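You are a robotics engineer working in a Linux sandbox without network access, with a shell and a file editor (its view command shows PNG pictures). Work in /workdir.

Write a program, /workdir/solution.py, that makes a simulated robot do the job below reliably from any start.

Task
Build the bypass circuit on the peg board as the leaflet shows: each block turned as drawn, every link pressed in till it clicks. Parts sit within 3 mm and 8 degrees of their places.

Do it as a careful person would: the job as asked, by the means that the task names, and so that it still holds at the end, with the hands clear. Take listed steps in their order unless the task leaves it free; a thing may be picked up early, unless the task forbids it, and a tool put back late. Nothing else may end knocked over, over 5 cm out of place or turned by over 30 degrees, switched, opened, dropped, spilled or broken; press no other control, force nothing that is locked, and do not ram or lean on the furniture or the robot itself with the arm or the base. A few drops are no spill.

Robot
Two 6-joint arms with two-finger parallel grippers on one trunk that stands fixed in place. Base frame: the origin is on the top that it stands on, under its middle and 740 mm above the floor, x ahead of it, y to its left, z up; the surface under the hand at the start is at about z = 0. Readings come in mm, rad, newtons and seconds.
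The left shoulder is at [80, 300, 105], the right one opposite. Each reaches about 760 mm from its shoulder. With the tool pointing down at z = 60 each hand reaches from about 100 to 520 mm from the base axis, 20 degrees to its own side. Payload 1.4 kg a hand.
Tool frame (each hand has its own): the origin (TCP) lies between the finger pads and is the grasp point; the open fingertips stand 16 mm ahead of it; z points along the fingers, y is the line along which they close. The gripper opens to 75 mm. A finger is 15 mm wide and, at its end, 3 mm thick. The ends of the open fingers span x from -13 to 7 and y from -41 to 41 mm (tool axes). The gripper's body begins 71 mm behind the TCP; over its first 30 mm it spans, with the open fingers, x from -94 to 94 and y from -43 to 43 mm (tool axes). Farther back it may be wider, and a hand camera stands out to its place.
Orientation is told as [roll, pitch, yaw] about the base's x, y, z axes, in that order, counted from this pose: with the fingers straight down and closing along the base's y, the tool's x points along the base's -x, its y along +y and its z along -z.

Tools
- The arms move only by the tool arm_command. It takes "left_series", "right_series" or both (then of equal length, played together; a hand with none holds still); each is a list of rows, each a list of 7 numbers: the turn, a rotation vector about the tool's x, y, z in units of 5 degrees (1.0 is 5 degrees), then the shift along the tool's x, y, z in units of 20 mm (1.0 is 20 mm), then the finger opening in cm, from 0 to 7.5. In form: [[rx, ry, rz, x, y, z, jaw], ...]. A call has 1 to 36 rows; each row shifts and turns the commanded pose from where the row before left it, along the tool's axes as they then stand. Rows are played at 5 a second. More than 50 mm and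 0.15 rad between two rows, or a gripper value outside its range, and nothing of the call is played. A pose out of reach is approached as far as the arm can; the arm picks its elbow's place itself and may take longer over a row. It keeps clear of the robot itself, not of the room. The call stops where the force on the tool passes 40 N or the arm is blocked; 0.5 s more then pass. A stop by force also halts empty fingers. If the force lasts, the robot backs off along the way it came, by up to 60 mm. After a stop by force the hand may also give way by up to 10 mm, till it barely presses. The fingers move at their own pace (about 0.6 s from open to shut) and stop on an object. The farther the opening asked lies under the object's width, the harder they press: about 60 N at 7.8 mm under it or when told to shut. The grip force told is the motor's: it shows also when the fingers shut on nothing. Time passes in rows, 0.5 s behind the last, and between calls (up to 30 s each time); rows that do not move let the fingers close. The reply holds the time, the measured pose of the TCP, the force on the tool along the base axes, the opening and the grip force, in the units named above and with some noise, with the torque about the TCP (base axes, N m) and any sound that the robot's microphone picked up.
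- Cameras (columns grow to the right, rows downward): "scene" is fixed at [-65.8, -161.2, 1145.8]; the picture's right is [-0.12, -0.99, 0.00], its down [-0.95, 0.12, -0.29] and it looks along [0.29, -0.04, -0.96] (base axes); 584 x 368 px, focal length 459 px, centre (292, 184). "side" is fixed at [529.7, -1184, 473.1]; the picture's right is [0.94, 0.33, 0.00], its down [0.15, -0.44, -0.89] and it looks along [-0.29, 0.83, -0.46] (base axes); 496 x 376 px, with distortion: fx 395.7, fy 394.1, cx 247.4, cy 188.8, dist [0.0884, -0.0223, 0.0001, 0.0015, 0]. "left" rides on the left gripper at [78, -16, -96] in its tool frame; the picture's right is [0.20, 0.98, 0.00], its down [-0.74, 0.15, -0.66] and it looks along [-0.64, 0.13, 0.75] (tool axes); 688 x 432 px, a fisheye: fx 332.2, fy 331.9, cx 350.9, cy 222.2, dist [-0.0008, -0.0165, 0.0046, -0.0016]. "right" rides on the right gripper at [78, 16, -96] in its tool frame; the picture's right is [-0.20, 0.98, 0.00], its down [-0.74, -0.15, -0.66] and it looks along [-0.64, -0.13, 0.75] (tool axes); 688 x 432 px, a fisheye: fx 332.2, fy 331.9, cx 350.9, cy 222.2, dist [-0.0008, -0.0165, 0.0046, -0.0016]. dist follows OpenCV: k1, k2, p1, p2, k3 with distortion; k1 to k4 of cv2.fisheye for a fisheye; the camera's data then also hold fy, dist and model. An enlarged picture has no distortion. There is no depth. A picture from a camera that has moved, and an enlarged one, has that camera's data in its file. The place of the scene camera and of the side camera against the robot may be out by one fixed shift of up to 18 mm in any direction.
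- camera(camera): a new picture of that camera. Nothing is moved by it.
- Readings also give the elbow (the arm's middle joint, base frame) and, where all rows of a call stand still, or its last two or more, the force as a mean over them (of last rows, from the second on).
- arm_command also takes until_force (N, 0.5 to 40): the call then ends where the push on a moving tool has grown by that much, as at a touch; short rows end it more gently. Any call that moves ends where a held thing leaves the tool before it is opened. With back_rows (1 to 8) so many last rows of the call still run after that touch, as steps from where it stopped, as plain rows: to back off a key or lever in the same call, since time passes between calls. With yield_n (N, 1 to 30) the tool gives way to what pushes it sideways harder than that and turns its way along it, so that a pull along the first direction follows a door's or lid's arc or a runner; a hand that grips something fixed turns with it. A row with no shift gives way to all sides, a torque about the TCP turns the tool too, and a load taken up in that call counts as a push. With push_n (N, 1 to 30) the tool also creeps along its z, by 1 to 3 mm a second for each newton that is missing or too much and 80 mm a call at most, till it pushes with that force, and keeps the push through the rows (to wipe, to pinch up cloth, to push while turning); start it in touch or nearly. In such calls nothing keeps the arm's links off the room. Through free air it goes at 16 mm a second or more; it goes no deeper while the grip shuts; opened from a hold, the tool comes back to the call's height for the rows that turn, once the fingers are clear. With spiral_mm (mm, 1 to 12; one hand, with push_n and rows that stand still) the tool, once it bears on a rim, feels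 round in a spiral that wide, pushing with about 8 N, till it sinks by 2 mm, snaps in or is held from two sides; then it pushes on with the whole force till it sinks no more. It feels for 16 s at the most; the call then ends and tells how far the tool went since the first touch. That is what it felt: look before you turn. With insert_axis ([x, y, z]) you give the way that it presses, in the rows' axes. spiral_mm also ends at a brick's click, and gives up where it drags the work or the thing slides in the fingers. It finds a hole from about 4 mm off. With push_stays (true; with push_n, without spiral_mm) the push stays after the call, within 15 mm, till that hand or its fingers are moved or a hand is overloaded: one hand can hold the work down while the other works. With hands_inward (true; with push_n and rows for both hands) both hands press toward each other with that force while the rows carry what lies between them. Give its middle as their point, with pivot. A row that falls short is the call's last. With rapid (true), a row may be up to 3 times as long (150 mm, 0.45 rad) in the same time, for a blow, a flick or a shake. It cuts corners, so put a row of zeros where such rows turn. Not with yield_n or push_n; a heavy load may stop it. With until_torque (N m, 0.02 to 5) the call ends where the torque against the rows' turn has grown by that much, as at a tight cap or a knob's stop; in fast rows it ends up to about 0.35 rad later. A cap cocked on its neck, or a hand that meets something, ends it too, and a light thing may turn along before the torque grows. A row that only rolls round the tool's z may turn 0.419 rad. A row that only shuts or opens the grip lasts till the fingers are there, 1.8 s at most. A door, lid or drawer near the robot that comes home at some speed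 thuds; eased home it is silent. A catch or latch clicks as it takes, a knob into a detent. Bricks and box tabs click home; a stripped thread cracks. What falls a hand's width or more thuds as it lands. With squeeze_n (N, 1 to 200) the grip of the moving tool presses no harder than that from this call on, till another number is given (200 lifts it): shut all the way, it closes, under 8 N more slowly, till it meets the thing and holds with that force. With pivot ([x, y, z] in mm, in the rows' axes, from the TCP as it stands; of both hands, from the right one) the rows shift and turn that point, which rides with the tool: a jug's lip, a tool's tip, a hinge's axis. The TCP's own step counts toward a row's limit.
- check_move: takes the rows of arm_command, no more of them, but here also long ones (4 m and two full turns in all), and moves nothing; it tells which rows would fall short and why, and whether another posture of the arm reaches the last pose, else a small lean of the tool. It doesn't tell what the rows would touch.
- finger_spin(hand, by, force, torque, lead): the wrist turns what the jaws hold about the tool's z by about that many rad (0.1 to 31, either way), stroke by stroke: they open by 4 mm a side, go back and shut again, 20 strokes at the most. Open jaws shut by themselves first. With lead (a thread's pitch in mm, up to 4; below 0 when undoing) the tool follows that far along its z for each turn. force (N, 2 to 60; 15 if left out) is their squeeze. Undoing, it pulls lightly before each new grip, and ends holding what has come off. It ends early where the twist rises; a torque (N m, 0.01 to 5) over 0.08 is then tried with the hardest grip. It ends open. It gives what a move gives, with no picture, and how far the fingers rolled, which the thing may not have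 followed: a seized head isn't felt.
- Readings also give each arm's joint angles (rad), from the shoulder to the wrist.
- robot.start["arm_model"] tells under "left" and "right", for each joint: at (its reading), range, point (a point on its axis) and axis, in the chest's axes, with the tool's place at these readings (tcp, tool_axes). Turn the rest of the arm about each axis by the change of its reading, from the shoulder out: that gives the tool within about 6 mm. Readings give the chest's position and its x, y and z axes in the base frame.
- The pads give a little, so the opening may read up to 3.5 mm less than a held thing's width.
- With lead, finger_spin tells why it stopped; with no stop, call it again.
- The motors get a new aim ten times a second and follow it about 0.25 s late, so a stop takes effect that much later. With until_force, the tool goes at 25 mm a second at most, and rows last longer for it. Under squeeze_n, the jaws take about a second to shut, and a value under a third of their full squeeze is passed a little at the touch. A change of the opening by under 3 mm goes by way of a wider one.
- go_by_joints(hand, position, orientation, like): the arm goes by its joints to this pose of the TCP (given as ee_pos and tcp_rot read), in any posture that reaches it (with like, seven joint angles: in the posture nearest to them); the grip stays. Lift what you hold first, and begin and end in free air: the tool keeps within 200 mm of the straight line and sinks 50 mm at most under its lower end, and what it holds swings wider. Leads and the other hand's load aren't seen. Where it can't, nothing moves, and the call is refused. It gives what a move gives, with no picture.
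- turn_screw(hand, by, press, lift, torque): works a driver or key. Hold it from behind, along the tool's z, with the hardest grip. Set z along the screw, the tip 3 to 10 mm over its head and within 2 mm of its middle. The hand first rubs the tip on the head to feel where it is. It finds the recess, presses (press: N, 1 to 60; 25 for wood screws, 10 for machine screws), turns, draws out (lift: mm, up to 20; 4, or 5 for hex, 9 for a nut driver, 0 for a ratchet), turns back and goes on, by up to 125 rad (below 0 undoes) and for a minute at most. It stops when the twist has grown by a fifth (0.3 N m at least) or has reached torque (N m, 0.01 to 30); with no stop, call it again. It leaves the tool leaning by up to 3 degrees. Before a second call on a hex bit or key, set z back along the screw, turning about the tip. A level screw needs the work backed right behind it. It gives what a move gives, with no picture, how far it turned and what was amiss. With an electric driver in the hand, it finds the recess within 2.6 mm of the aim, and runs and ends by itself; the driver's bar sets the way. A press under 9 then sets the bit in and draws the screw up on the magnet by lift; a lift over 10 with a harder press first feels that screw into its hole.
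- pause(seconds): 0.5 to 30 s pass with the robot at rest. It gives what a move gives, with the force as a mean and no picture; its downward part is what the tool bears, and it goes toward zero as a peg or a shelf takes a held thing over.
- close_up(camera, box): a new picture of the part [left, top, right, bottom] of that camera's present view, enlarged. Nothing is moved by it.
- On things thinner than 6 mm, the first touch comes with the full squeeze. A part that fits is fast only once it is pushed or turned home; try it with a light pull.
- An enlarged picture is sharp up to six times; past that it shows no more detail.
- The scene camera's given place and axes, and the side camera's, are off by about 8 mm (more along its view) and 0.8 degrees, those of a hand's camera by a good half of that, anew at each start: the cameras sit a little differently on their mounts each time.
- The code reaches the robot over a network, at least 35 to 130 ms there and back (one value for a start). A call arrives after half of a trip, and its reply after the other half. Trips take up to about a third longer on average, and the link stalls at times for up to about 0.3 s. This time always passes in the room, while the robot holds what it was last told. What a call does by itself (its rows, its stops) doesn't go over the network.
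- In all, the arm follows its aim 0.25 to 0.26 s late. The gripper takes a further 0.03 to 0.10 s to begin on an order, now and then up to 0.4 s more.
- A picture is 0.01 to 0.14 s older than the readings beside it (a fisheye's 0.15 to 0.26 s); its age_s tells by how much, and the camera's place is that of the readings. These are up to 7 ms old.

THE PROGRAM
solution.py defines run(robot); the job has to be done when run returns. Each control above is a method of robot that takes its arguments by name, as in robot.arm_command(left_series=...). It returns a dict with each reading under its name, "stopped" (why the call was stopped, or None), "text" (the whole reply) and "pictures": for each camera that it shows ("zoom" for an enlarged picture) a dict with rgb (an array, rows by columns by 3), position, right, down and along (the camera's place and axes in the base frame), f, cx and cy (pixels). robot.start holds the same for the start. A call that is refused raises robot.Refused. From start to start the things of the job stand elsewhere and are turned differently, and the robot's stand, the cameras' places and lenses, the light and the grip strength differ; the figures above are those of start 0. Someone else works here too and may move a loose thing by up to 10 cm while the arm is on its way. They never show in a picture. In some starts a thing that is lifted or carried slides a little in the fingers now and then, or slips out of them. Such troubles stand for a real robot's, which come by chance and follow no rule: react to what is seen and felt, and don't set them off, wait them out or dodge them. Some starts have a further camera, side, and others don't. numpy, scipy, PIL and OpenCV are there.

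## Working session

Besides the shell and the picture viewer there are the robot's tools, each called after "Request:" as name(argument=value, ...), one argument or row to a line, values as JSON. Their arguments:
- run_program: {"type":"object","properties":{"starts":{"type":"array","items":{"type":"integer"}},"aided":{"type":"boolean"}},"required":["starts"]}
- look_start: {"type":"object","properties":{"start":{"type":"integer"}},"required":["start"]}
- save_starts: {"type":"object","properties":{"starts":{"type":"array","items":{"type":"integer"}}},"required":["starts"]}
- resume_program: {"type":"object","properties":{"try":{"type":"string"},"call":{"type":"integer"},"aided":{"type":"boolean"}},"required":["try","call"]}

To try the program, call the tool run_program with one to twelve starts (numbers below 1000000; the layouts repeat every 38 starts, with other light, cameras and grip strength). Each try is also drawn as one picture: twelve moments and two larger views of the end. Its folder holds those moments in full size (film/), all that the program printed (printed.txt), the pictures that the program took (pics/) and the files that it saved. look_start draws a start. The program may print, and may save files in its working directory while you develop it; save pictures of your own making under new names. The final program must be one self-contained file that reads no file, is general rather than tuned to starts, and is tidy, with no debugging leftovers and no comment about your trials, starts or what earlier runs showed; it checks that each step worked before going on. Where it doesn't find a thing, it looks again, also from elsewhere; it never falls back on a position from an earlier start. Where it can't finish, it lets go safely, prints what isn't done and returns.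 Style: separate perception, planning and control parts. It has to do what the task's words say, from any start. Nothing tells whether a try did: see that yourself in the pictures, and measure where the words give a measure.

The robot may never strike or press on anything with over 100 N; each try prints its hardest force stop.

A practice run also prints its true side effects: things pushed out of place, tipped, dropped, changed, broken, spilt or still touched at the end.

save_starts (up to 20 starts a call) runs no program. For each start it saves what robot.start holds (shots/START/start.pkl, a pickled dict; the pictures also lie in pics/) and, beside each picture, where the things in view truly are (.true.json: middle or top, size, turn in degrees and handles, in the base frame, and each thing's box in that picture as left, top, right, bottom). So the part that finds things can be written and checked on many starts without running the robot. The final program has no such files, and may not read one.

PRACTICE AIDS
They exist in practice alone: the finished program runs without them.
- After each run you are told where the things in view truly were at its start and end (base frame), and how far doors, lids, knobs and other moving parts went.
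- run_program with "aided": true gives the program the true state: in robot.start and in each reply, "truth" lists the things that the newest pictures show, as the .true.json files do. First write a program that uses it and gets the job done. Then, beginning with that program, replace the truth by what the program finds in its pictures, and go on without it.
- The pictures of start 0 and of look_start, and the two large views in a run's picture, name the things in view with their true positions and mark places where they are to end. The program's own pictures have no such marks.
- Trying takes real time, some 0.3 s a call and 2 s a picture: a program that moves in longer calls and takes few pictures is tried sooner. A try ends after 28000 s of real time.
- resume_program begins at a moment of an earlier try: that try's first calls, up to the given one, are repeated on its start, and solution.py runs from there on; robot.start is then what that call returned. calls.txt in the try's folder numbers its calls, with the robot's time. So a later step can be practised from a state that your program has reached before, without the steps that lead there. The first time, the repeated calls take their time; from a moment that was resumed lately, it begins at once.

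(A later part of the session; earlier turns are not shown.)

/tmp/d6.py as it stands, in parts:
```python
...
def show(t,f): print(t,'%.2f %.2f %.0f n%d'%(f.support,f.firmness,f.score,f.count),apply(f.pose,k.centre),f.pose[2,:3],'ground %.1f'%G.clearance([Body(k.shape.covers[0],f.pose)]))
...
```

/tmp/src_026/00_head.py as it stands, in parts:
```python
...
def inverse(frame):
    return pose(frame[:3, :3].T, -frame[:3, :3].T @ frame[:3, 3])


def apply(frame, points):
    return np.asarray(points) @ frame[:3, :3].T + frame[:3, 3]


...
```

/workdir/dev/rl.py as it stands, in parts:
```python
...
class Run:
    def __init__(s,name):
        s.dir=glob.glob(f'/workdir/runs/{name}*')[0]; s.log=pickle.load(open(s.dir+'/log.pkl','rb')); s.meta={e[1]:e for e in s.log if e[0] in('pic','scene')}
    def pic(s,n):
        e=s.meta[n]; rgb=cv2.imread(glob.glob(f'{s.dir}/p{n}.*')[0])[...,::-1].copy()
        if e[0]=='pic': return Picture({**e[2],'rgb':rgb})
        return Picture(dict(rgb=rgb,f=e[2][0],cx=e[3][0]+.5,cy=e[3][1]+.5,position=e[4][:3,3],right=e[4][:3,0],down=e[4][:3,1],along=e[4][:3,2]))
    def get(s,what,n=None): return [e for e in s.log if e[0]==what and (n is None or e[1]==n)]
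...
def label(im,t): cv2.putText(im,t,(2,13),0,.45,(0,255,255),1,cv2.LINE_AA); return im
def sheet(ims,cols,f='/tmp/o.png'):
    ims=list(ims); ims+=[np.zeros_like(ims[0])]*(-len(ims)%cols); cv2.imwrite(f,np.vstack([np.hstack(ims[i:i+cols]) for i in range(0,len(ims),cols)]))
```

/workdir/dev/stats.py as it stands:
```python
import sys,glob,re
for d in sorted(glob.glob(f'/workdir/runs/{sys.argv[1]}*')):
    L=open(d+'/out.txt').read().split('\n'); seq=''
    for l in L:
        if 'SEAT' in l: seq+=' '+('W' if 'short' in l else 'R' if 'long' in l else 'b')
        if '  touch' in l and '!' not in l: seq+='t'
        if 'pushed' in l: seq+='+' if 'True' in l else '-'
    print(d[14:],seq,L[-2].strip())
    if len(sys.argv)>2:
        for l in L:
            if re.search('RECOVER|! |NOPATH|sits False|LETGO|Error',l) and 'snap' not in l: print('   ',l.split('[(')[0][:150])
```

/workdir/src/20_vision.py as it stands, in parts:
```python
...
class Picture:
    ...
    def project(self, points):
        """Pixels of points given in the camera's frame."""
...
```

```bash
cd /workdir; cp -r src /tmp/src_027; cd dev; for s in 40 47 41 49 46 55 43 53; do python3 stats.py 027_start$s; done; n=$(grep -n "RECOVER" ../runs/027_start41/out.txt | head -1 | cut -d: -f1); sed -n "$((n-8)),\$p" ../runs/027_start41/out.txt | cut -c1-200 | head -150
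```

```text
027_start40  b+ b+ b+ b+ b+ b+ b+ b+ b+ b+ W+ W+ R+ R+ W+ W-+ R+ W+ R+ W+ 882 1306  END real 1499
027_start47  b+ b+ b+ b+ b+ b+ b+ b+ b+ b+ R+ R+ R+ W+ W+ W+ W+ W+ R+ W+ 1011 1684  END real 1849
027_start41  b+ b+ b+ 602 1570  END real 1676
027_start49  b+ b+ b+ b+ b+ b+ b+ b+ b+ b+ R+ W+ R+ W+ R+ W+ W+ W+ R+ W+ W+ 1359 2302  END real 2280
027_start46  b+ b+ b+ b+ b+ b+ b+ b+ b+ b+ R+ R+ R+ R+ W-+ W+ W+ W+ W+ W+ 937 1528  END real 1686
027_start55  b+ b+ b-+ b+ b+ b-+ b+ b+ b+ b+ R+ W+ R+ R+ R+ W+ W+ W+ W-+ W+ 1025 1669  END real 1821
027_start43  b+ b+ b+ b+ b+ b+ b+ b+ b+ b+ W+ R+ W+ W+ R+ W+ W+ W+ R+ R+ 906 1582  END real 1677
027_start53  b+ b+ b+ b+ b+ b+ b+ b-+ b+ b+ W+ R+ W+ W+ W+ W+ R+ R+ W-+ R+ 1131 1876  END real 1921
 143  276   pushed True [-0.4 -0.1  0.7] 3.5/0.5/0N 0.7/0.4/0N 
 148  281   board p148 0.88 1472 [-0.   0.1 -0.1  0.1  0.1 -0.3] doubt [0.1 0.1 0.1 0.4 0.5 0.4]
 148  281  plan 0s 1 ('L', 'out(427,435,8 up 149 s204)', 'axis', 1, 'g3.5 c7.1 care0')
 152  289   parts p152 2s elb(367,368,8 up -170 s237) out(429,437,8 up 149 s233) elb(441,370,8 up -177 s120)
 152  289  plan 0s 1 ('L', 'out(429,437,8 up 149 s233)', 'axis', 1, 'g1.5 c2.4 care0')
 157  298   grip off [ 0.1  0.   0.2 -0.2  0.1  0. ]
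 162  302   load p161 39.5 new [-0.2  0.2 -0.3 -0.4  0.2 -0.9]
 163  306    ! stopped in row 11 (left hand): the held thing left the tool  None [[-2.5, -0.9, -0.9]]
 163  306  RECOVER the outlet block slipped in the left hand [(0.0, array([417.5, 354. ,  67.8])), (74.9, array([-110.4, -480.6,  155.5]))]
 166  309  LOSE out(411,355,57 up 174 s233)
 166  309   forget out(411,355,57 up 174 s233)
 166  309  INSPECT [411.5 355.1  56.8]
 169  311   parts p169 3s elb(368,369,8 up -170 s230) elb(441,371,8 up -178 s136)
 172  318   parts p172 5s elb(368,368,9 up -170 s225) elb(441,369,8 up -178 s100)
 172  318  FURTHER 444
 175  327   parts p175 5s coi(214,190,8 up -2 s257) sho(144,84,12 up 23 s162) sho(298,-4,6 down 166 s77)
 175  327  FURTHER 422
 178  335   parts p178 6s sho(297,-6,5 down 164 s139)
 178  335  SURVEY
 191  353   locate 0.96 [  -0.1    0.    -0.1  337.  -118.3    0. ]
 191  353   locate 0.88 [ -0.3   0.7   4.8 500.9  59.7  -1.2]
 191  353   parts p191 18s coi(212,191,7 up -1 s244) sen(191,290,9 up 75 s220) sho(156,-51,12 up 142 s215) lon(108,-153,12 up 70 s215) sho(119,167,12 up 28 s209) sho(142,85,12 up 22 s207) elb(367,370,
 191  353  plan 0s 1 ('L', 'out(419,399,9 down 38 s116)', 'axis', 0, 'g2.0 c13.0 care0')
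 195  386   forget elb(440,372,9 up -177 s141)
 195  386   forget out(419,399,9 down 38 s116)
 195  386   parts p195 3s elb(368,368,8 up -170 s234)
 195  386  LOSE out(419,399,9 down 38 s116)
 195  386   forget out(419,399,9 down 38 s116)
 195  386  RECOVER the outlet block isn't where it was [(74.6, array([412.1, 400.5,  61.1])), (74.9, array([-110.4, -480.6,  155.6]))]
 197  392  INSPECT [419.2 398.7   9.1]
 200  394   parts p200 3s elb(367,368,8 up -170 s214) elb(441,370,8 up -178 s90)
 203  402   parts p203 5s elb(368,368,8 up -170 s230) elb(441,370,8 up -178 s127)
 203  402  FURTHER 420
 206  411   parts p206 6s coi(214,191,8 up -2 s343) sho(298,-5,5 down 165 s154)
 206  411  FURTHER 402
 209  420   parts p209 4s
 209  420  FURTHER 388
 212  427   parts p212 4s sen(191,288,9 up 75 s241) elb(217,407,8 up -30 s187) elb(368,367,8 up -170 s87) elb(441,370,8 up -177 s67)
 212  427  FURTHER 368
 215  438   parts p215 3s elb(441,370,9 up -178 s143)
 215  438  FURTHER 343
 219  449   parts p219 7s coi(214,190,7 up -2 s320) sen(191,288,8 up 75 s259) sho(298,-7,4 down 165 s167)
 219  449  FURTHER 335
 222  460   parts p222 2s
 222  460  FURTHER 328
 225  465   parts p225 6s elb(368,369,9 up -170 s129)
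 225  465  FURTHER 322
 229  477   parts p229 7s coi(214,190,8 up -2 s339) sho(157,-53,12 up 142 s170) sho(298,-7,4 down 166 s167)
 229  477  FURTHER 317
 232  486   parts p232 4s sho(296,-8,5 down 165 s141)
 232  486  FURTHER 313
 240  518   parts p240 3s lon(512,-203,12 up 45 s135)
 240  518  FURTHER 292
 240  518  FURTHER 277
 247  545   parts p247 2s
 247  545  FURTHER 238
 250  551   parts p250 2s
 250  551  FURTHER 228
 254  563   parts p254 3s lon(110,-156,13 up 70 s277) sho(157,-54,13 up 142 s174) sho(143,82,12 up 21 s126)
 254  563  SURVEY
 267  580   locate 0.95 [  -0.1    0.    -0.1  337.1 -118.3    0. ]
 267  580   locate 0.88 [ -0.3   0.7   4.8 500.9  59.7  -1.2]
 267  580   parts p267 20s coi(212,191,7 up -1 s246) sen(191,290,9 up 75 s224) sho(156,-51,12 up 142 s215) lon(108,-152,13 up 70 s214) sho(119,167,13 up 28 s207) sho(142,85,12 up 22 s207) sho(295,-5,4
 267  580  plan 0s 1 ('L', 'out(419,399,9 down 38 s117)', 'axis', 0, 'g2.0 c13.1 care0')
 271  615   parts p271 2s elb(368,369,8 up -170 s228) elb(441,371,8 up -177 s82) out(421,396,15 down 38 s66)
 271  615  plan 0s 1 ('L', 'out(421,396,15 down 38 s66)', 'axis', 0, 'g0.0 c8.3 care0')
 276  624   grip off [0.2 0.1 0.2 0.4 0.7 1. ]
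 281  628   load p280 39.5 new [ 0.3 -1.9  0.3  1.9  0.3 -5.2]
 281  628  HANDOVER [260.   0. 140.]
 286  639   load p285 39.5 m [ 0.  0.  0. -0. -0. -0.]
 292  653   offered p291 [0. 0. 0.]
 297  660   grip off [ 0.1 -0.1 -0.3 -0.2 -0.6 -0.1]
 298  662  RECOVER the right hand didn't get the outlet block [(39.5, array([259.8,  -3.6, 136.1])), (19.0, array([270.7, -21.4, 136.1]))]
 308  681   load p307 39.5 m [ 0.4  2.2  0.  -0.5  0.  -1.3]
 308  681  HANDOVER [260.   0. 140.]
 312  684   load p311 39.5 m [ 0. -0.  0. -0.  0. -0.]
 318  698   offered p317 [0. 0. 0.]
 323  706   grip off [ 0.1  0.   0.1 -1.6 -2.  -0.4]
 324  707  RECOVER the right hand didn't get the outlet block [(39.5, array([260.5,  -3.4, 137.3])), (19.5, array([270.4, -20.2, 137.2]))]
 334  726   load p333 39.5 m [-0.   0.   0.   0.1  0.   0.1]
 334  726  RECOVER there is no place for the outlet block as it is held [(39.5, array([261.4,  -2.4, 137.4])), (31.5, array([-110.8, -492.8,  157.6]))]
 339  729   load p338 39.5 m [-0.   0.   0.  -0.  -0.   0.1]
 339  729  RECOVER there is no place for the outlet block as it is held [(39.5, array([261.5,  -2.5, 137.4])), (31.5, array([-110.9, -492.6,  157.7]))]
 341  732  LOSE out(263,-8,136 lie -65 s66)
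 341  732   forget out(263,-8,136 lie -65 s66)
 341  732  LETGO
 343  739    ! stopped in row 6 (left hand): touch  10.0 [[-1.0, 0.8, -1.6]]
 345  744  INSPECT [262.7  -7.6 136. ]
 348  750   parts p348 5s sho(297,-5,6 down 165 s219) sho(145,83,13 up 21 s168) sho(158,-53,12 up 142 s157)
 351  759   parts p351 6s sho(296,-5,5 down 165 s161) sho(156,-53,12 up 142 s151) lon(109,-155,12 up 70 s68)
 351  759  FURTHER 1121
 355  774   parts p355 4s sen(191,287,8 up 75 s237) elb(257,487,9 up -115 s227) elb(217,407,8 up -30 s220) elb(368,367,8 up -170 s189) elb(443,370,9 up 179 s61)
 355  774  FURTHER 1038
 359  788   parts p359 6s sho(120,164,12 up 28 s159) sho(144,83,12 up 21 s135) coi(214,189,9 up -2 s72)
 359  788  FURTHER 1012
 366  817   parts p366 3s lon(430,-245,12 up 28 s171) lon(511,-201,15 up 45 s158) sho(286,-231,7 lie 136 s111) lon(347,-307,12 up 57 s74)
 366  817  FURTHER 951
 369  824   parts p369 8s sho(286,-227,6 lie 139 s163) out(286,-51,32 lie 126 s85) sho(194,-264,13 up 133 s70) sho(292,-4,6 down 165 s57)
 369  824  plan 1s 1 ('R', 'out(286,-51,32 lie 126 s85)', 'axis', 1, 'g0.5 c9.0 care0')
 372  836   parts p372 7s sho(293,-5,7 down 165 s134) out(288,-52,31 lie 158 s106)
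 372  836  plan 1s 1 ('R', 'out(288,-52,31 lie 158 s106)', 'axis', 1, 'g0.5 c8.7 care0')
 377  850   grip off [ 0.1 -0.1 -0.2 -0.1 -0.6  0.3]
 382  855   load p381 39.5 new [ 0.  -0.4  0.5  0.7  0.1 -1.6]
 382  855  HANDOVER [260.   0. 140.]
 386  862   load p385 39.5 m [ 0.  0.  0. -0.  0. -0.]
 391  874   offered p390 [0. 0. 0.]
 396  881   grip off [-0.1 -0.3 -0.1 -1.   0.9  0.5]
 405  901   load p404 39.3 new [-0.2 28.9 -0.2 -8.8  0.1 -4.8]
 405  901  RECOVER there is no place for the outlet block as it is held [(39.3, array([252.7,  16. , 149.2])), (57.5, array([-108.4, -485.2,  154.1]))]
 410  906   load p409 39.3 m [-0.  0. -0. -0. -0. -0.]
 410  906  RECOVER there is no place for the outlet block as it is held [(39.3, array([252.7,  16. , 149.2])), (57.5, array([-108.5, -485.3,  153.9]))]
 412  908  LOSE out(257,10,148 up -137 s106)
 412  908   forget out(257,10,148 up -137 s106)
 412  908  LETGO
 414  917    ! stopped in row 9 (left hand): touch  10.0 [[0.0, 0.7, 0.7]]
 416  922  INSPECT [256.7  10.2 147.6]
 419  928   parts p419 4s sho(143,81,12 up 22 s172) sho(120,165,12 up 28 s154)
 422  937   parts p422 5s sho(143,81,13 up 22 s170) sho(156,-53,13 up 142 s129)
 422  937  FURTHER 909
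 425  947   parts p425 7s sho(159,-53,13 up 142 s180) lon(112,-155,12 up 72 s175)
 425  947  FURTHER 871
 430  967   parts p430 7s elb(219,407,8 up -29 s176) elb(258,488,9 up -116 s116)
 430  967  FURTHER 795
 436  990   parts p436 4s sho(285,-231,6 lie 137 s178) lon(430,-244,12 up 26 s168) sho(193,-266,13 up 135 s143) lon(347,-307,12 up 57 s127) lon(510,-199,15 up 45 s66)
 436  990  FURTHER 736
 441 1008   parts p441 4s elb(257,488,9 up -115 s66)
 441 1008  FURTHER 683
 445 1020   parts p445 6s coi(214,190,8 up -2 s303) elb(217,407,9 up -30 s182) sho(142,81,13 up 22 s174) sho(120,164,12 up 28 s133)
 445 1020  FURTHER 677
 448 1031   parts p448 7s sho(119,164,12 up 29 s82)
 448 1031  FURTHER 663
 455 1062   parts p455 3s sho(192,-265,13 up 135 s162) lon(346,-304,13 up 57 s129) lon(103,-153,12 up 69 s77)
 455 1062  FURTHER 600
 461 1083   parts p461 8s coi(213,190,8 up -2 s320) elb(445,372,8 up 180 s173) sho(121,165,12 up 28 s163) sen(191,289,8 up 75 s162) elb(218,408,8 up -29 s147)
 461 1083  FURTHER 596
 465 1101   parts p465 4s lon(115,-155,11 up 70 s181) sho(159,-53,13 up 143 s133)
 465 1101  FURTHER 561
 474 1137   parts p474 4s lon(431,-244,12 up 26 s199) lon(513,-202,12 up 47 s75)
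 474 1137  FURTHER 538
 480 1157   parts p480 2s
 480 1157  FURTHER 519
 486 1176   parts p486 3s lon(430,-245,11 up 25 s222) lon(347,-307,12 up 56 s153) lon(513,-200,11 up 45 s149)
 486 1176  FURTHER 502
 493 1202   parts p493 2s
 493 1202  FURTHER 454
 501 1231   parts p501 8s sen(193,292,9 up 75 s207) coi(215,192,10 up -2 s194) elb(221,414,9 up -30 s73)
 501 1231  FURTHER 446
 505 1248   parts p505 5s lon(345,-304,11 up 58 s192)
 505 1248  FURTHER 406
 510 1270   parts p510 1s
```

```bash
cd /workdir/dev; export OMP_NUM_THREADS=1; sed -i "s#glob.glob(f'/workdir/runs/{name}\*')\[0\]#f'/workdir/runs/{name}'#" rl.py; cat > show.py <<'E'
# show.py RUN n[@x,y,z[,half]] ... : crops of logged pictures
from rl import *
r=Run(sys.argv[1]); ims=[]; S=int(os.environ.get('S',340))
for a in sys.argv[2:]:
    n,_,at=a.partition('@'); n=int(n); p=r.pic(n); im=p.rgb[...,::-1]
    if at:
        v=[float(x) for x in at.split(',')]; e=r.meta[n]
        cam=e[4] if e[0]=='pic' else [x for x in r.get('before',n)][0][2]
        u=p.project(apply(inverse(cam),np.array(v[:3]))); d=np.linalg.norm(cam[:3,3]-v[:3]); h=int((v[3] if len(v)>3 else 60)*p.focal[0]/d)
        im=cv2.getRectSubPix(np.ascontiguousarray(im),(2*h,2*h),tuple(map(float,u)))
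    im=cv2.resize(im,(S,int(S*im.shape[0]/im.shape[1])),interpolation=cv2.INTER_CUBIC); o=np.zeros((S,S,3),np.uint8); o[:im.shape[0]]=im[:S]; ims.append(label(o,str(n)))
sheet(ims,int(os.environ.get('C',4)))
E
sed -i '1s/.*/import os,sys/' show.py; python3 show.py 027_start41 169@425,390,15 172@425,390,15 191@425,390,15 195@425,390,15 271@425,390,15 281 286 292 348@286,-40,15 351@286,-40,15 369@286,-50,25 372@286,-50,25 382 386 391 405; python3 - <<'E'
from rl import *
r=Run('027_start41'); last=None
for e in r.get('truth'):
    for t in e[2]:
        if t['name']=='outlet block' and (t['centre'],t['tilt'])!=last: last=(t['centre'],t['tilt']); print(e[1],t['centre'],t['yaw'],t['tilt'])
E
```

```text
2 [436.0, 438.0, 9.0] 149.0 0
161 [439.0, 440.0, 40.0] 149.0 0
169 [427.0, 398.0, 19.0] 128.0 38
280 [429.0, 399.0, 52.0] 127.0 38
285 [273.0, -6.0, 136.0] -8.0 76
291 [272.0, -6.0, 135.0] -8.0 76
307 [268.0, -7.0, 136.0] -18.0 77
311 [272.0, -5.0, 137.0] -19.0 78
317 [272.0, -5.0, 137.0] -19.0 79
333 [270.0, -6.0, 137.0] -21.0 79
348 [297.0, -50.0, 32.0] -100.0 90
381 [290.0, -53.0, 64.0] -139.0 90
385 [265.0, 6.0, 143.0] 43.0 51
419 [267.0, -6.0, 18.0] 78.0 29
```

View /tmp/o.png

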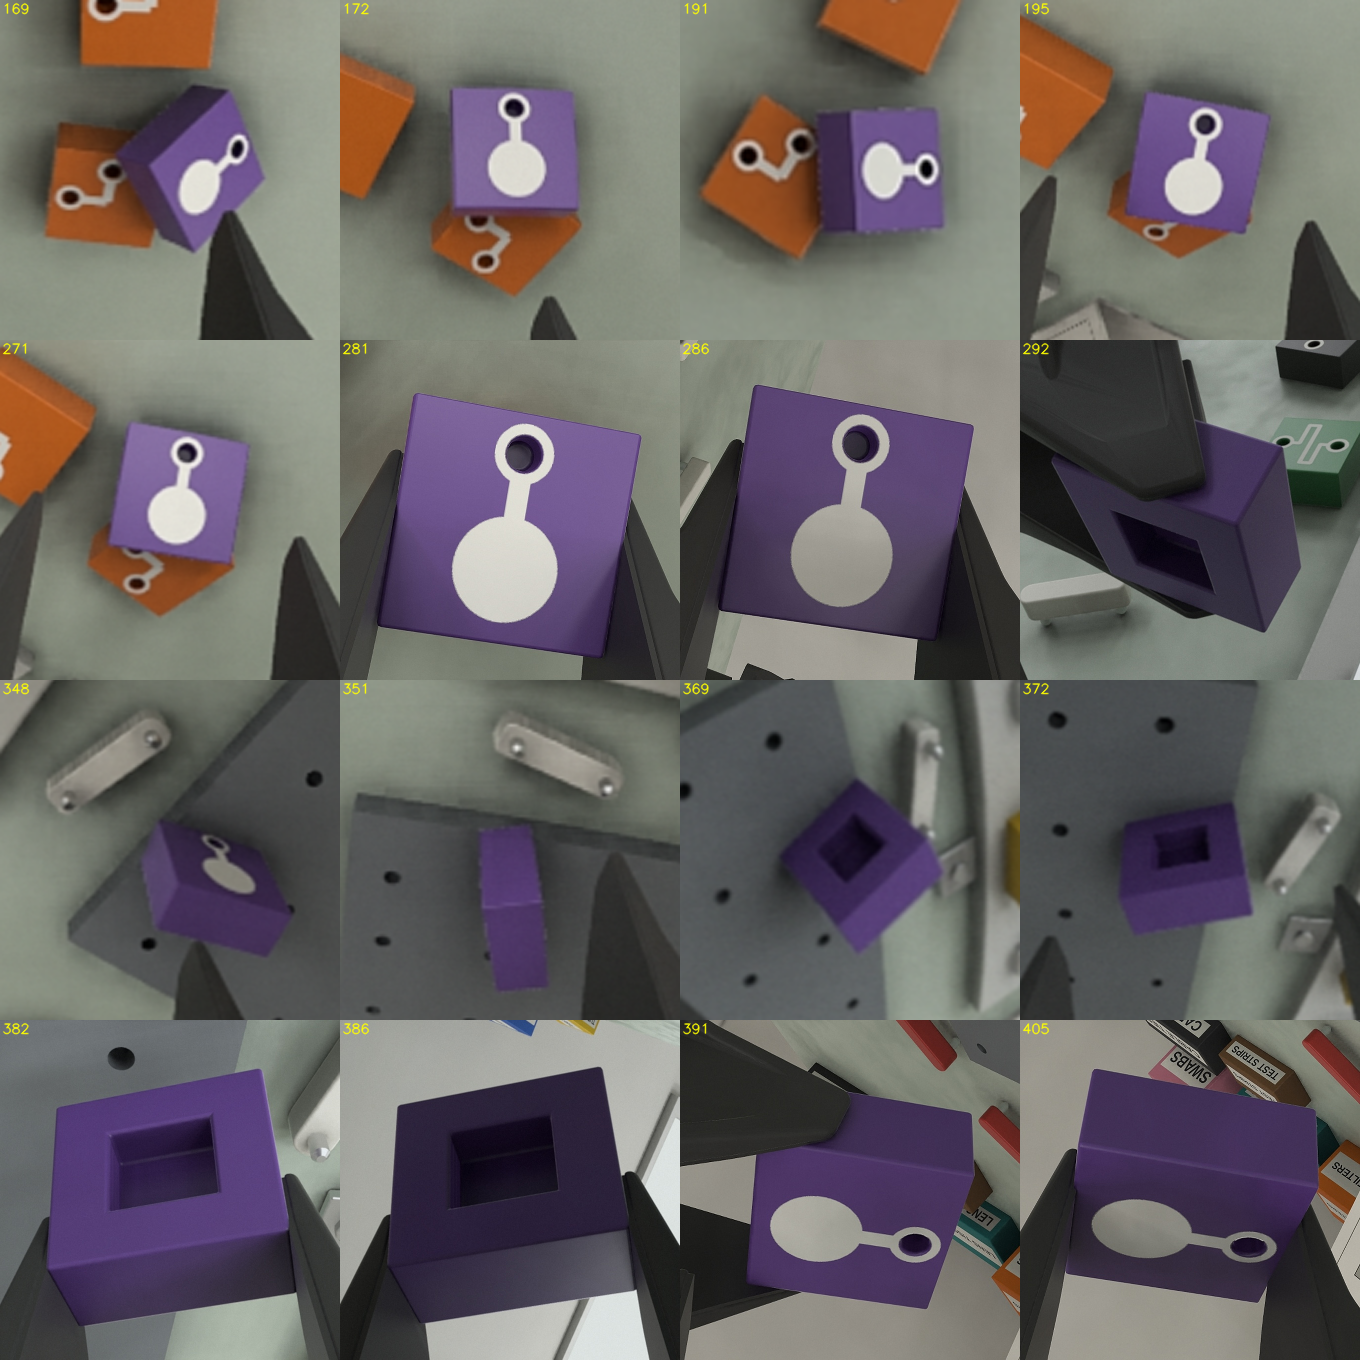

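```bash
cd /workdir/runs; grep -h "held thing left" 02[1-7]*/out.txt | wc -l; for d in 02[1-7]*; do grep -H "RECOVER.*slipped" $d/out.txt | sed 's/out.txt//; s/RECOVER the//; s/array//g' | cut -c1-190; done; n=$(grep -n "RECOVER" 027_start49/out.txt | head -1 | cut -d: -f1); sed -n "$((n-6)),\$p" 027_start49/out.txt | grep -v "board p\|push from\|locate" | cut -c1-150 | head -130
```

```text
18
021_start11/: 131  238   tee block slipped in the right hand [(75.1, ([-112.9,  487.6,  156.5])), (0.0, ([302.7, -78.6,  70.7]))]
021_start17/: 428  704   elbow block slipped in the left hand [(0.0, ([397.8, 154.5,  74.9])), (28.1, ([-110. , -487.3,  153.6]))]
021_start3/: 225  376   elbow block slipped in the left hand [(0.0, ([444. , 305.3, 101.1])), (74.9, ([-112.9, -486.3,  156.2]))]
021_start3/: 439  675   short link slipped in the left hand [(0.0, ([136. , 141.7,  87.7])), (74.9, ([-114.4, -487.9,  156.5]))]
022_start0/: 391  616   elbow block slipped in the right hand [(74.9, ([-110.1,  482.8,  157.7])), (0.0, ([  17.9, -158.1,   55. ]))]
022_start14/: 458  735   long link slipped in the right hand [(72.8, ([-108.9,  489.1,  156. ])), (0.0, ([ 130.1, -484.7,   57.4]))]
022_start14/: 748 1138   short link slipped in the right hand [(72.8, ([-109. ,  489.2,  155.6])), (0.0, ([ 301. , -710. ,   62.5]))]
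023_start19/: 567  892   short link slipped in the right hand [(55.5, ([-109. ,  488.7,  157.8])), (0.0, ([ 479. , -248.1,   76.8]))]
023_start19/: 587  919   short link slipped in the right hand [(55.5, ([-109.1,  488.7,  157.9])), (0.0, ([ 298.4, -289.5,   79.6]))]
025_start1/: 717 1120   long link slipped in the right hand [(75.0, ([-108.4,  487.9,  156.3])), (12.8, ([187.6, 133.2,  48.4]))]
025_start1/: 828 1333   short link slipped in the right hand [(75.0, ([-108.7,  484.8,  158.6])), (0.0, ([221.6, -22.5, 122.6]))]
025_start12/: 548  952   long link slipped in the right hand [(55.2, ([-108.9,  488.2,  155. ])), (0.0, ([ 387.2, -271.8,   77.8]))]
025_start5/: 572  953   short link slipped in the right hand [(74.9, ([-109.4,  486.4,  155.9])), (0.0, ([ 335.5, -219.1,   76.3]))]
025_start5/: 888 1483   short link slipped in the right hand [(28.0, ([-109.8,  484.6,  157.6])), (0.0, ([175.6,  -3.1,  50.8]))]
026_start6/: 131  231   inlet block slipped in the right hand [(75.0, ([-111.8,  486.6,  158.4])), (0.0, ([392. ,  88.1,  63.6]))]
027_start41/: 163  306   outlet block slipped in the left hand [(0.0, ([417.5, 354. ,  67.8])), (74.9, ([-110.4, -480.6,  155.5]))]
027_start47/: 739 1134   short link slipped in the right hand [(74.9, ([-108.3,  487.2,  161.2])), (0.0, ([ 481. , -428.9,  180.9]))]
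027_start53/: 681 1079   long link slipped in the right hand [(74.9, ([-107.8,  485.7,  157.6])), (0.0, ([ 201.5, -227. ,   69.7]))]
 559  874  SETDOWN [350. -50.   0.] up
 562  875   load p561 44.9 m [ 0.  0. -0. -0.  0. -0.]
 568  884  plan 0s 1 ('R', 'sho(339,-336,37 lie 1 s119)', 'axis', 2, 'g0.0 c10.3 care0')
 575  909   parts p575 7s sho(330,-334,48 lie 1 s177) sho(319,-395,6 lie 160 s174) sho(274,-340,26 lie 91 s167)
 575  909  plan 0s 1 ('R', 'sho(330,-334,48 lie 1 s177)', 'axis', 2, 'g0.0 c8.1 care0')
 580  921   grip off [ 0.1  0.   0.2 -0.5 -0.1  0.1]
 581  923  RECOVER the right hand didn't get the short link [(60.8, array([-108.8,  486.3,  158.2])), (0.0, array([ 327.9, -334. ,   60.5]))]
 585  927  plan 1s 2 ('R', 'sho(274,-340,26 lie 91 s167)', 'axis', 0, 'g0.0 c8.9 care0')
 588  930   parts p588 4s lon(201,-317,12 up 137 s141) sho(324,-333,51 lie -0 s134) sho(319,-396,5 lie 159 s102)
 588  930  LOSE sho(274,-340,26 lie 91 s167)
 588  930   forget sho(274,-340,26 lie 91 s167)
 588  930  RECOVER the short link isn't where it was [(60.8, array([-108.7,  486.3,  158.2])), (75.0, array([ 270.7, -339. ,   75. ]))]
 590  937  INSPECT [ 273.9 -340.1   25.6]
 593  939   parts p593 5s sho(322,-334,52 lie 0 s159) sho(317,-395,7 lie 159 s159) lon(201,-317,12 up 137 s148)
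 596  949   parts p596 2s lon(200,-318,11 up 137 s200) sho(319,-395,6 lie 160 s134) sho(336,-327,48 lie -1 s80)
 596  949  plan 0s 1 ('R', 'sho(336,-327,48 lie -1 s80)', 'axis', 2, 'g0.5 c9.9 care0')
 599  956   parts p599 7s sho(319,-395,5 lie 159 s156) sho(327,-330,48 lie 1 s109)
 599  956  plan 0s 1 ('R', 'sho(327,-330,48 lie 1 s109)', 'axis', 2, 'g0.5 c8.7 care0')
 604  969   grip off [-0.2  0.2 -0.1 -0.1 -0.4  0.3]
 605  970  RECOVER the right hand didn't get the short link [(60.8, array([-108.9,  486.1,  158.2])), (0.0, array([ 322.7, -329. ,   60.3]))]
 609  975  plan 1s 1 ('R', 'sho(327,-330,48 lie 1 s109)', 'axis', 2, 'g2.0 c10.4 care0')
 612  978   parts p612 7s sho(319,-395,6 lie 159 s180) sho(321,-331,46 lie 1 s122)
 612  978  plan 0s 1 ('R', 'sho(321,-331,46 lie 1 s122)', 'axis', 2, 'g2.0 c11.3 care0')
 617  991   grip off [-0.2 -0.  -0.2  0.5  0.5  0.4]
 618  992  RECOVER the right hand didn't get the short link [(60.8, array([-108.9,  486.1,  158.2])), (0.0, array([ 315.4, -329.1,   59.6]))]
 622  997  plan 1s 1 ('R', 'sho(321,-331,46 lie 1 s122)', 'axis', 0, 'g0.0 c11.5 care0')
 625 1003   parts p625 6s sho(319,-395,5 lie 160 s174) sho(329,-340,45 lie 1 s102)
 625 1003  plan 0s 1 ('R', 'sho(329,-340,45 lie 1 s102)', 'axis', 0, 'g2.0 c10.6 care0')
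 630 1015   grip off [ 0.  -0.3 -0.5 -1.1  0.2  0.6]
 631 1016  RECOVER the right hand didn't get the short link [(60.8, array([-108.8,  486.1,  158.1])), (0.0, array([ 329.3, -341.1,   61.2]))]
 635 1021  plan 1s 1 ('R', 'sho(329,-340,45 lie 1 s102)', 'axis', 0, 'g0.5 c10.9 care0')
 638 1024   parts p638 4s sho(319,-394,6 lie 160 s171) sho(333,-335,37 lie 1 s97)
 638 1024  plan 1s 1 ('R', 'sho(333,-335,37 lie 1 s97)', 'axis', 2, 'g0.0 c9.4 care0')
 641 1033   parts p641 8s sho(319,-395,5 lie 159 s163)
 641 1033  LOSE sho(333,-335,37 lie 1 s97)
 641 1033   forget sho(333,-335,37 lie 1 s97)
 641 1033  RECOVER the short link isn't where it was [(60.8, array([-108.8,  486.1,  158.1])), (55.0, array([ 328.9, -334.8,   84.7]))]
 643 1042  INSPECT [ 333.  -335.1   36.6]
 646 1044   parts p646 9s sho(319,-395,5 lie 160 s157)
 649 1057   parts p649 7s lon(201,-318,13 up 137 s245) sho(319,-395,6 lie 160 s199)
 649 1057  plan 1s 6 ('R', 'lon(201,-318,13 up 137 s245)', 'axis', 1, 'g0.0 c1.4 care0')
 652 1069   parts p652 3s lon(201,-318,13 up 137 s227)
 652 1069  plan 0s 1 ('R', 'lon(201,-318,13 up 137 s227)', 'axis', 1, 'g0.0 c0.3 care0')
 657 1078   grip off [ 0.2  0.1  0.3 -0.3  0.   0.9]
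 662 1082   load p661 10.9 new [ 0.8 -1.2  0.1  0.3  0.4 -0.7]
 663 1086  SEAT long link at (36, 30) on the board real 1243
 668 1090   load p667 10.9 m [ 0. -0.  0. -0.  0.  0.]
 673 1097   pushed True [ 0.  -0.   0.8] 2.8/0.3/0N 0.8/0.2/5N 
 678 1102  plan 0s 5 ('R', 'sho(497,-399,13 up 62 s131)', 'axis', 1, 'g0.5 c2.5 care0')
 681 1110   parts p681 3s sho(497,-397,13 up 62 s170)
 681 1110  plan 0s 1 ('R', 'sho(497,-397,13 up 62 s170)', 'axis', 1, 'g0.5 c1.4 care0')
 686 1119   grip off [ 0.1  0.2 -0.   1.2 -0.4  0.1]
 691 1123   load p690 10.9 new [ 0.2 -1.1 -0.3 -0.7 -0.1  1.5]
 692 1127  SEAT short link at (-72, -60) on the board real 1285
 697 1130   load p696 10.9 m [-0. -0.  0.  0.  0. -0.]
 711 1147   pushed True [-0.  -0.3 -1.1] 2.7/0.5/0N 0.0/0.2/2N -1.1/0.3/12N [0. 0. 0. 0. 1.]
 716 1153  plan 0s 4 ('R', 'sho(350,-50,12 up -150 s149)', 'axis', 1, 'g0.0 c2.6 care0')
 720 1162   parts p720 1s sho(352,-50,6 lie 27 s178)
 720 1162  plan 0s 1 ('R', 'sho(352,-50,6 lie 27 s178)', 'axis', 2, 'g0.0 c8.1 care0')
 725 1169   grip off [ 0.1  0.5  0.3  0.3 -0.6  1.7]
 730 1173   load p729 10.0 new [ 0.7 -0.6  0.2 -0.   0.2  0.2]
 730 1173  HANDOVER [330.   0. 140.]
 735 1183   load p734 9.9 m [ 0. -0.  0. -0. -0. -0.]
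 740 1196   offered p739 [-0.9  0.  -0.3]
 745 1203   grip off [-0.3 -0.2 -0.3 -0.5  0.5  0.1]
 755 1227   load p754 44.7 new [-0.3  2.9  0.1 -1.   0.3  2.7]
 757 1235  SETDOWN [330. -30.   0.] up
 760 1236   load p759 44.7 m [ 0.  0. -0.  0.  0.  0.]
 766 1245  plan 0s 4 ('R', 'sho(330,-30,12 up 120 s178)', 'axis', 1, 'g0.5 c2.4 care0')
 774 1278   parts p774 2s sho(348,-18,7 lie 119 s198)
 774 1278  plan 1s 1 ('R', 'sho(348,-18,7 lie 119 s198)', 'axis', 2, 'g0.0 c8.5 care0')
 777 1282   parts p777 1s sho(347,-16,6 lie 119 s148)
 777 1282  plan 0s 1 ('R', 'sho(347,-16,6 lie 119 s148)', 'axis', 2, 'g0.0 c8.4 care0')
 782 1290   grip off [ 0.  -0.2 -0.1 -0.8 -0.5 -0. ]
 787 1294   load p786 9.9 new [0.  0.3 0.6 0.2 0.  0.2]
 787 1294  HANDOVER [330.   0. 140.]
 791 1301   load p790 9.9 m [-0.  -0.  -0.  -0.  -0.1 -0. ]
 797 1316   offered p796 [ 0.1 -0.2 -0.8]
 802 1323   grip off [-0.1 -0.2 -0.1 -0.5 -0.9 -0.2]
 811 1346   load p810 44.9 new [-0.2  5.1  0.3 -2.9 -0.   3.6]
 812 1351  SETDOWN [330. -30.   0.] up
 815 1352   load p814 44.9 m [ 0.  -0.  -0.   0.1  0.   0.1]
 821 1361  plan 0s 4 ('R', 'sho(330,-30,12 up 120 s148)', 'axis', 1, 'g0.5 c2.4 care0')
 829 1392   parts p829 1s sho(312,-43,7 lie 120 s222)
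 829 1392  plan 0s 1 ('R', 'sho(312,-43,7 lie 120 s222)', 'axis', 2, 'g0.0 c8.5 care0')
 832 1397   parts p832 1s sho(312,-41,6 lie 120 s151)
 832 1397  plan 0s 1 ('R', 'sho(312,-41,6 lie 120 s151)', 'axis', 2, 'g0.0 c8.4 care0')
 837 1405   grip off [-0.3 -0.2 -0.4 -1.   0.7 -0.2]
 842 1409   load p841 9.9 new [ 0.7  0.9  0.6 -0.2  0.3 -1.2]
 842 1409  HANDOVER [330.   0. 140.]
 847 1419   load p846 9.9 m [ 0. -0. -0.  0. -0. -0.]
 852 1432   offered p851 [-1.1  1.   0.8]
 857 1439   grip off [-0.1 -0.   0.   0.2  0.6 -0.6]
 866 1460   load p865 44.7 new [-0.2  2.8 -0.  -0.3  0.2  3. ]
 868 1469  SETDOWN [330. -30.   0.] up
 871 1470   load p870 44.7 m [ 0.  0. -0. -0.  0.  0.]
 877 1479  plan 0s 4 ('R', 'sho(330,-30,12 up 120 s151)', 'axis', 1, 'g0.5 c2.4 care0')
 885 1511   parts p885 1s sho(345,-23,6 lie 120 s186)
 885 1511  plan 0s 1 ('R', 'sho(345,-23,6 lie 120 s186)', 'axis', 2, 'g0.0 c8.5 care0')
 888 1515   parts p888 1s sho(345,-21,6 lie 120 s139)
 888 1515  plan 0s 1 ('R', 'sho(345,-21,6 lie 120 s139)', 'axis', 2, 'g0.0 c8.4 care0')
 893 1523   grip off [-0.  -0.2 -0.2 -1.1  0.9  0.5]
 898 1527   load p897 9.9 new [-0.   0.4  0.6 -0.5  0.   0.4]
 898 1527  HANDOVER [330.   0. 140.]
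 902 1534   load p901 9.9 m [ 0.  -0.  -0.   0.  -0.1 -0. ]
 908 1549   offered p907 [ 0.1 -0.6 -0.4]
 913 1556   grip off [-0.1  0.  -0.3 -0.3  0.8  0.2]
 922 1579   load p921 44.9 new [-0.2  4.9  0.2 -3.  -0.   3.3]
 923 1584  SETDOWN [330. -30.   0.] up
 926 1586   load p925 44.9 m [ 0.  -0.  -0.   0.   0.   0.1]
 932 1594  plan 0s 4 ('R', 'sho(330,-30,12 up 120 s139)', 'axis', 1, 'g0.5 c2.4 care0')
 940 1626   parts p940 1s sho(311,-44,7 lie 120 s222)
 940 1626  plan 0s 1 ('R', 'sho(311,-44,7 lie 120 s222)', 'axis', 2, 'g0.0 c8.6 care0')
 943 1630   parts p943 1s sho(311,-42,6 lie 120 s161)
 943 1630  plan 0s 1 ('R', 'sho(311,-42,6 lie 120 s161)', 'axis', 2, 'g0.0 c8.4 care0')
 948 1638   grip off [-0.1 -0.2 -0.1  0.   0.5  1.5]
 953 1642   load p952 9.9 new [ 0.3  1.   0.3 -0.7  0.2 -0.6]
 953 1642  HANDOVER [330.   0. 140.]
 958 1652   load p957 9.9 m [ 0. -0. -0.  0. -0.  0.]
 963 1664   offered p962 [-1.1 -0.   0.6]
 968 1672   grip off [-0.1 -0.2  0.  -0.1  0.4  0.1]
 978 1696   load p977 44.9 new [-0.1  2.8 -0.  -1.5  0.2  2.7]
 980 1704  SETDOWN [330. -30.   0.] up
 983 1705   load p982 44.9 m [ 0.  0. -0.  0.  0.  0.]
 989 1714  plan 0s 4 ('R', 'sho(330,-30,12 up 120 s161)', 'axis', 1, 'g0.5 c2.4 care0')
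 997 1746   parts p997 1s sho(332,-29,13 up 120 s119)
 997 1746  plan 0s 1 ('R', 'sho(332,-29,13 up 120 s119)', 'axis', 1, 'g0.5 c1.3 care0')
1002 1754   grip off [ 0.1  0.1  0.3  1.4 -0.8 -0.7]
1007 1758   load p1006 10.9 new [ 0.1 -0.7 -0.3 -0.7 -0.   0.7]
1008 1763  SEAT short link at (72, 0) on the board real 1850grep: 024_start12/out.txt: No such file or directory
```

```bash
cd /workdir/runs; awk '$1>=440 && $1<560' 027_start49/out.txt | grep -v "board p\|push from\|locate" | cut -c1-260 | head -50; awk '$1>=1008' 027_start49/out.txt | grep -v "board p\|push from\|locate\|load p\|grip off" | cut -c1-130 | head -70; cd ../dev; python3 show.py 027_start49 575@330,-334,40,70 588@330,-334,40,70 593@330,-334,40,70 625@330,-334,40,70 756 760 811 815
```

```text
 442  681   pushed True [ 0.4 -0.7  0.7] 4.8/0.7/1N 1.9/0.5/4N 0.7/0.8/11N [0. 0. 1. 1. 2.]
 447  686  plan 2s 8 ('R', 'lon(174,-410,16 up 33 s179)', 'axis', 1, 'g0.0 c1.2 care0')
 450  694   parts p450 1s lon(170,-413,16 up 33 s178) lon(201,-317,12 up 136 s90)
 450  694  plan 0s 1 ('R', 'lon(170,-413,16 up 33 s178)', 'axis', 1, 'g0.0 c0.4 care0')
 455  702   grip off [-0.1  0.1 -0.2  0.1 -0.3  0. ]
 460  706   load p459 10.9 new [ 0.6  3.7  0.2 -4.7  0.3  2. ]
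 461  710  SEAT long link at (-36, -90) on the board real 868
 466  714   load p465 10.9 m [ 0.  0. -0.  0.  0.  0.]
 471  721   pushed True [-0.3 -0.1  1.6] 4.5/0.8/1N 1.6/0.3/4N 
 476  726  plan 1s 7 ('R', 'sho(190,-511,13 up 46 s164)', 'axis', 1, 'g0.5 c2.1 care0')
 479  733   parts p479 1s sho(191,-512,12 up 46 s158)
 479  733  plan 0s 1 ('R', 'sho(191,-512,12 up 46 s158)', 'axis', 1, 'g0.5 c1.1 care0')
 484  741   grip off [ 0.1  0.1 -0.2  1.1  0.4  0.2]
 489  745   load p488 10.9 new [-0.2 -1.1 -0.2 -0.8 -0.1 -0.3]
 491  755  SEAT short link at (-72, 0) on the board real 909
 496  759   load p495 10.9 m [-0. -0. -0.  0. -0. -0.]
 510  776   pushed True [ 0.3  0.3 -1.1] 1.7/0.7/-1N 0.3/0.3/2N -1.1/0.5/8N [0. 0. 0. 0. 1.]
 515  781  plan 1s 6 ('R', 'sho(405,-402,13 up 27 s168)', 'axis', 1, 'g0.0 c2.5 care0')
 518  788   parts p518 4s sho(404,-404,15 up 27 s145) sho(497,-398,13 up 61 s125) sho(319,-395,6 lie 160 s120) sho(330,-336,37 lie 1 s115)
 518  788  plan 0s 1 ('R', 'sho(404,-404,15 up 27 s145)', 'axis', 1, 'g0.5 c1.5 care0')
 521  795   parts p521 5s sho(497,-398,12 up 62 s131) sho(405,-403,12 up 27 s130) sho(319,-395,6 lie 160 s113)
 521  795  plan 0s 1 ('R', 'sho(405,-403,12 up 27 s130)', 'axis', 1, 'g0.0 c2.1 care0')
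 524  801   parts p524 4s sho(405,-404,14 lie 27 s149) sho(497,-399,13 up 62 s131) sho(319,-395,6 lie 159 s121) sho(339,-336,37 lie 1 s119)
 524  801  plan 0s 1 ('R', 'sho(405,-404,14 lie 27 s149)', 'axis', 2, 'g0.0 c8.2 care0')
 529  811   grip off [-0.2 -0.  -0.1  0.  -0.2  1. ]
 534  815   load p533 10.9 new [-0.5 -1.  -0.5  1.1  0.6 -2.2]
 534  815  HANDOVER [330.   0. 140.]
 539  828   load p538 10.9 m [-0. -0. -0. -0.  0. -0.]
 544  840   offered p543 [-2.7  2.   2. ]
 549  847   grip off [-0.2  0.1 -0.2 -0.3  0.5 -0.1]
 558  869   load p557 44.9 new [-0.2  8.5  0.2 -3.9 -0.2  5. ]
 559  874  SETDOWN [350. -50.   0.] up
1008 1763  SEAT short link at (72, 0) on the board real 1850
1021 1777   pushed True [ 0.4 -0.5 -1.5] 4.2/0.7/1N 1.0/0.4/1N -0.4/0.5/2N -1.5/0.6/7N [0. 0. 0. 0. 1.]
1026 1782  plan 1s 3 ('R', 'sho(319,-395,6 lie 160 s199)', 'axis', 2, 'g0.0 c9.0 care0')
1029 1789   parts p1029 3s sho(319,-396,5 lie 159 s155) sho(271,-342,32 up 90 s151)
1029 1789  plan 0s 1 ('R', 'sho(319,-396,5 lie 159 s155)', 'axis', 2, 'g0.0 c9.1 care0')
1039 1803  HANDOVER [260.   0. 140.]
1050 1828   offered p1049 [ 0.2  0.9 -0.7]
1065 1860  SETDOWN [290. -70.   0.] up
1074 1870  plan 0s 4 ('R', 'sho(290,-70,12 up -150 s155)', 'axis', 1, 'g0.0 c3.0 care0')
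1082 1900   parts p1082 2s sho(289,-70,13 up -151 s154)
1082 1900  plan 0s 1 ('R', 'sho(289,-70,13 up -151 s154)', 'axis', 1, 'g0.0 c2.0 care0')
1093 1916  SETDOWN [290. -70.   0.] up
1102 1926  plan 0s 4 ('R', 'sho(290,-70,12 up 120 s154)', 'axis', 1, 'g0.5 c1.6 care0')
1105 1929   parts p1105 1s sho(289,-69,12 up 120 s117)
1105 1929  plan 0s 1 ('R', 'sho(289,-69,12 up 120 s117)', 'axis', 1, 'g0.5 c1.4 care0')
1116 1946  SEAT short link at (0, -60) on the board real 2000
1134 1966   pushed True [0.2 0.3 1.4] 3.6/0.4/1N 1.4/0.3/5N [0. 0. 1. 0. 2.]
1139 1971  plan 0s 3 ('R', 'lon(449,-660,12 up 38 s190)', 'axis', 0, 'g2.0 c10.9 care0')
1142 1977   parts p1142 1s lon(450,-661,11 up 38 s196)
1142 1977  plan 0s 1 ('R', 'lon(450,-661,11 up 38 s196)', 'axis', 0, 'g2.0 c10.0 care0')
1153 1995  SETDOWN [ 510. -410.    0.] up
1162 2005  plan 0s 3 ('R', 'lon(510,-410,12 up 150 s196)', 'axis', 1, 'g0.5 c1.9 care0')
1165 2011   parts p1165 1s lon(511,-410,12 up 150 s221)
1165 2011  plan 0s 1 ('R', 'lon(511,-410,12 up 150 s221)', 'axis', 1, 'g0.5 c0.7 care0')
1176 2028  SEAT long link at (-36, 30) on the board real 2068
1188 2040   pushed True [ 0.4  0.6 -0.4] 3.6/0.7/0N 1.1/0.8/2N -0.4/0.8/9N 
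1193 2045  plan 0s 2 ('R', 'sho(271,-342,32 up 90 s151)', 'axis', 0, 'g0.5 c10.5 care0')
1196 2049   parts p1196 2s sho(269,-341,15 up 93 s55)
1196 2049  plan 0s 1 ('R', 'sho(269,-341,15 up 93 s55)', 'axis', 0, 'g0.5 c10.7 care0')
1199 2055   parts p1199 3s sho(253,-339,28 up 90 s70)
1199 2055  plan 0s 1 ('R', 'sho(253,-339,28 up 90 s70)', 'axis', 1, 'g0.5 c2.2 care0')
1202 2064   parts p1202 2s sho(273,-348,31 up 92 s115)
1202 2064  plan 0s 1 ('R', 'sho(273,-348,31 up 92 s115)', 'axis', 1, 'g2.0 c4.6 care0')
1209 2075  RECOVER the right hand didn't get the short link [(60.8, array([-110.4,  488.2,  157.7])), (0.0, array([ 271.3, -349. ,
1213 2080  plan 0s 2 ('R', 'sho(273,-348,31 up 92 s115)', 'axis', 1, 'g2.0 c5.6 care0')
1217 2089   parts p1217 1s sho(284,-314,54 up 92 s80)
1217 2089  LOSE sho(273,-348,31 up 92 s115)
1217 2089   forget sho(273,-348,31 up 92 s115)
1217 2089  RECOVER the short link isn't where it was [(60.8, array([-110.4,  488.2,  157.7])), (55.8, array([ 266.5, -346. ,   82.
1219 2091  INSPECT [ 272.7 -347.7   31. ]
1222 2094   parts p1222 1s sho(299,-302,41 up 91 s172)
1225 2100   parts p1225 3s sho(298,-305,38 up 91 s98)
1225 2100  plan 0s 2 ('R', 'sho(298,-305,38 up 91 s98)', 'axis', 1, 'g0.5 c2.3 care0')
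1228 2107   parts p1228 3s sho(298,-309,48 up 89 s145)
1228 2107  plan 0s 1 ('R', 'sho(298,-309,48 up 89 s145)', 'axis', 1, 'g0.5 c2.3 care0')
1234 2119  RECOVER the right hand didn't get the short link [(60.8, array([-110.4,  488.2,  157.7])), (0.0, array([ 295.5, -309.4,
1238 2124  plan 0s 2 ('R', 'sho(298,-309,48 up 89 s145)', 'axis', 1, 'g0.0 c2.6 care0')
1241 2127   parts p1241 2s sho(298,-307,40 up 90 s171)
1241 2127  plan 0s 1 ('R', 'sho(298,-307,40 up 90 s171)', 'axis', 1, 'g0.5 c2.6 care0')
1244 2132   parts p1244 2s sho(297,-315,46 up 89 s138)
1244 2132  plan 0s 1 ('R', 'sho(297,-315,46 up 89 s138)', 'axis', 1, 'g0.5 c2.9 care0')
1250 2143  RECOVER the right hand didn't get the short link [(60.8, array([-110.4,  488.2,  157.7])), (0.0, array([ 293. , -317.7,
1254 2148  plan 0s 2 ('R', 'sho(297,-315,46 up 89 s138)', 'axis', 1, 'g2.0 c3.1 care0')
1257 2151   parts p1257 2s sho(298,-307,40 up 90 s163)
1257 2151  plan 0s 1 ('R', 'sho(298,-307,40 up 90 s163)', 'axis', 1, 'g0.5 c2.6 care0')
1261 2162   parts p1261 1s sho(299,-302,42 up 91 s161)
1261 2162  plan 0s 1 ('R', 'sho(299,-302,42 up 91 s161)', 'axis', 1, 'g0.5 c1.3 care0')
1268 2172    !  pop None [[-0.1, 0.6, -1.4]]
1272 2176  SEAT short link at (72, -60) on the board real 2182
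1282 2187   pushed True [0.1 1.5 1.5] 3.7/0.4/-0N 1.3/0.6/2N 1.5/1.6/6N [0. 0. 1. 0. 3.]
1287 2192  CHECKALL
1290 2196   sits False short link at (-72, -60) on the board
1290 2196   sits None short link at (72, -60) on the board
1293 2201   sits False short link at (-72, -60) on the board
1296 2206   sits False short link at (-72, -60) on the board
1296 2206  LOSE sho(299,-305,36 up 91 s200)
1296 2206   forget sho(299,-305,36 up 91 s200)
1296 2206  INSPECT [ 299.  -304.8   35.5]
1299 2209   parts p1299 2s
1302 2216   parts p1302 3sTraceback (most recent call last):
  File "/workdir/dev/show.py", line 5, in <module>
    n,_,at=a.partition('@'); n=int(n); p=r.pic(n); im=p.rgb[...,::-1]
                                         ~~~~~^^^
  File "/workdir/dev/rl.py", line 6, in pic
    e=s.meta[n]; rgb=cv2.imread(glob.glob(f'{s.dir}/p{n}.*')[0])[...,::-1].copy()
      ~~~~~~^^^
KeyError: 756
```

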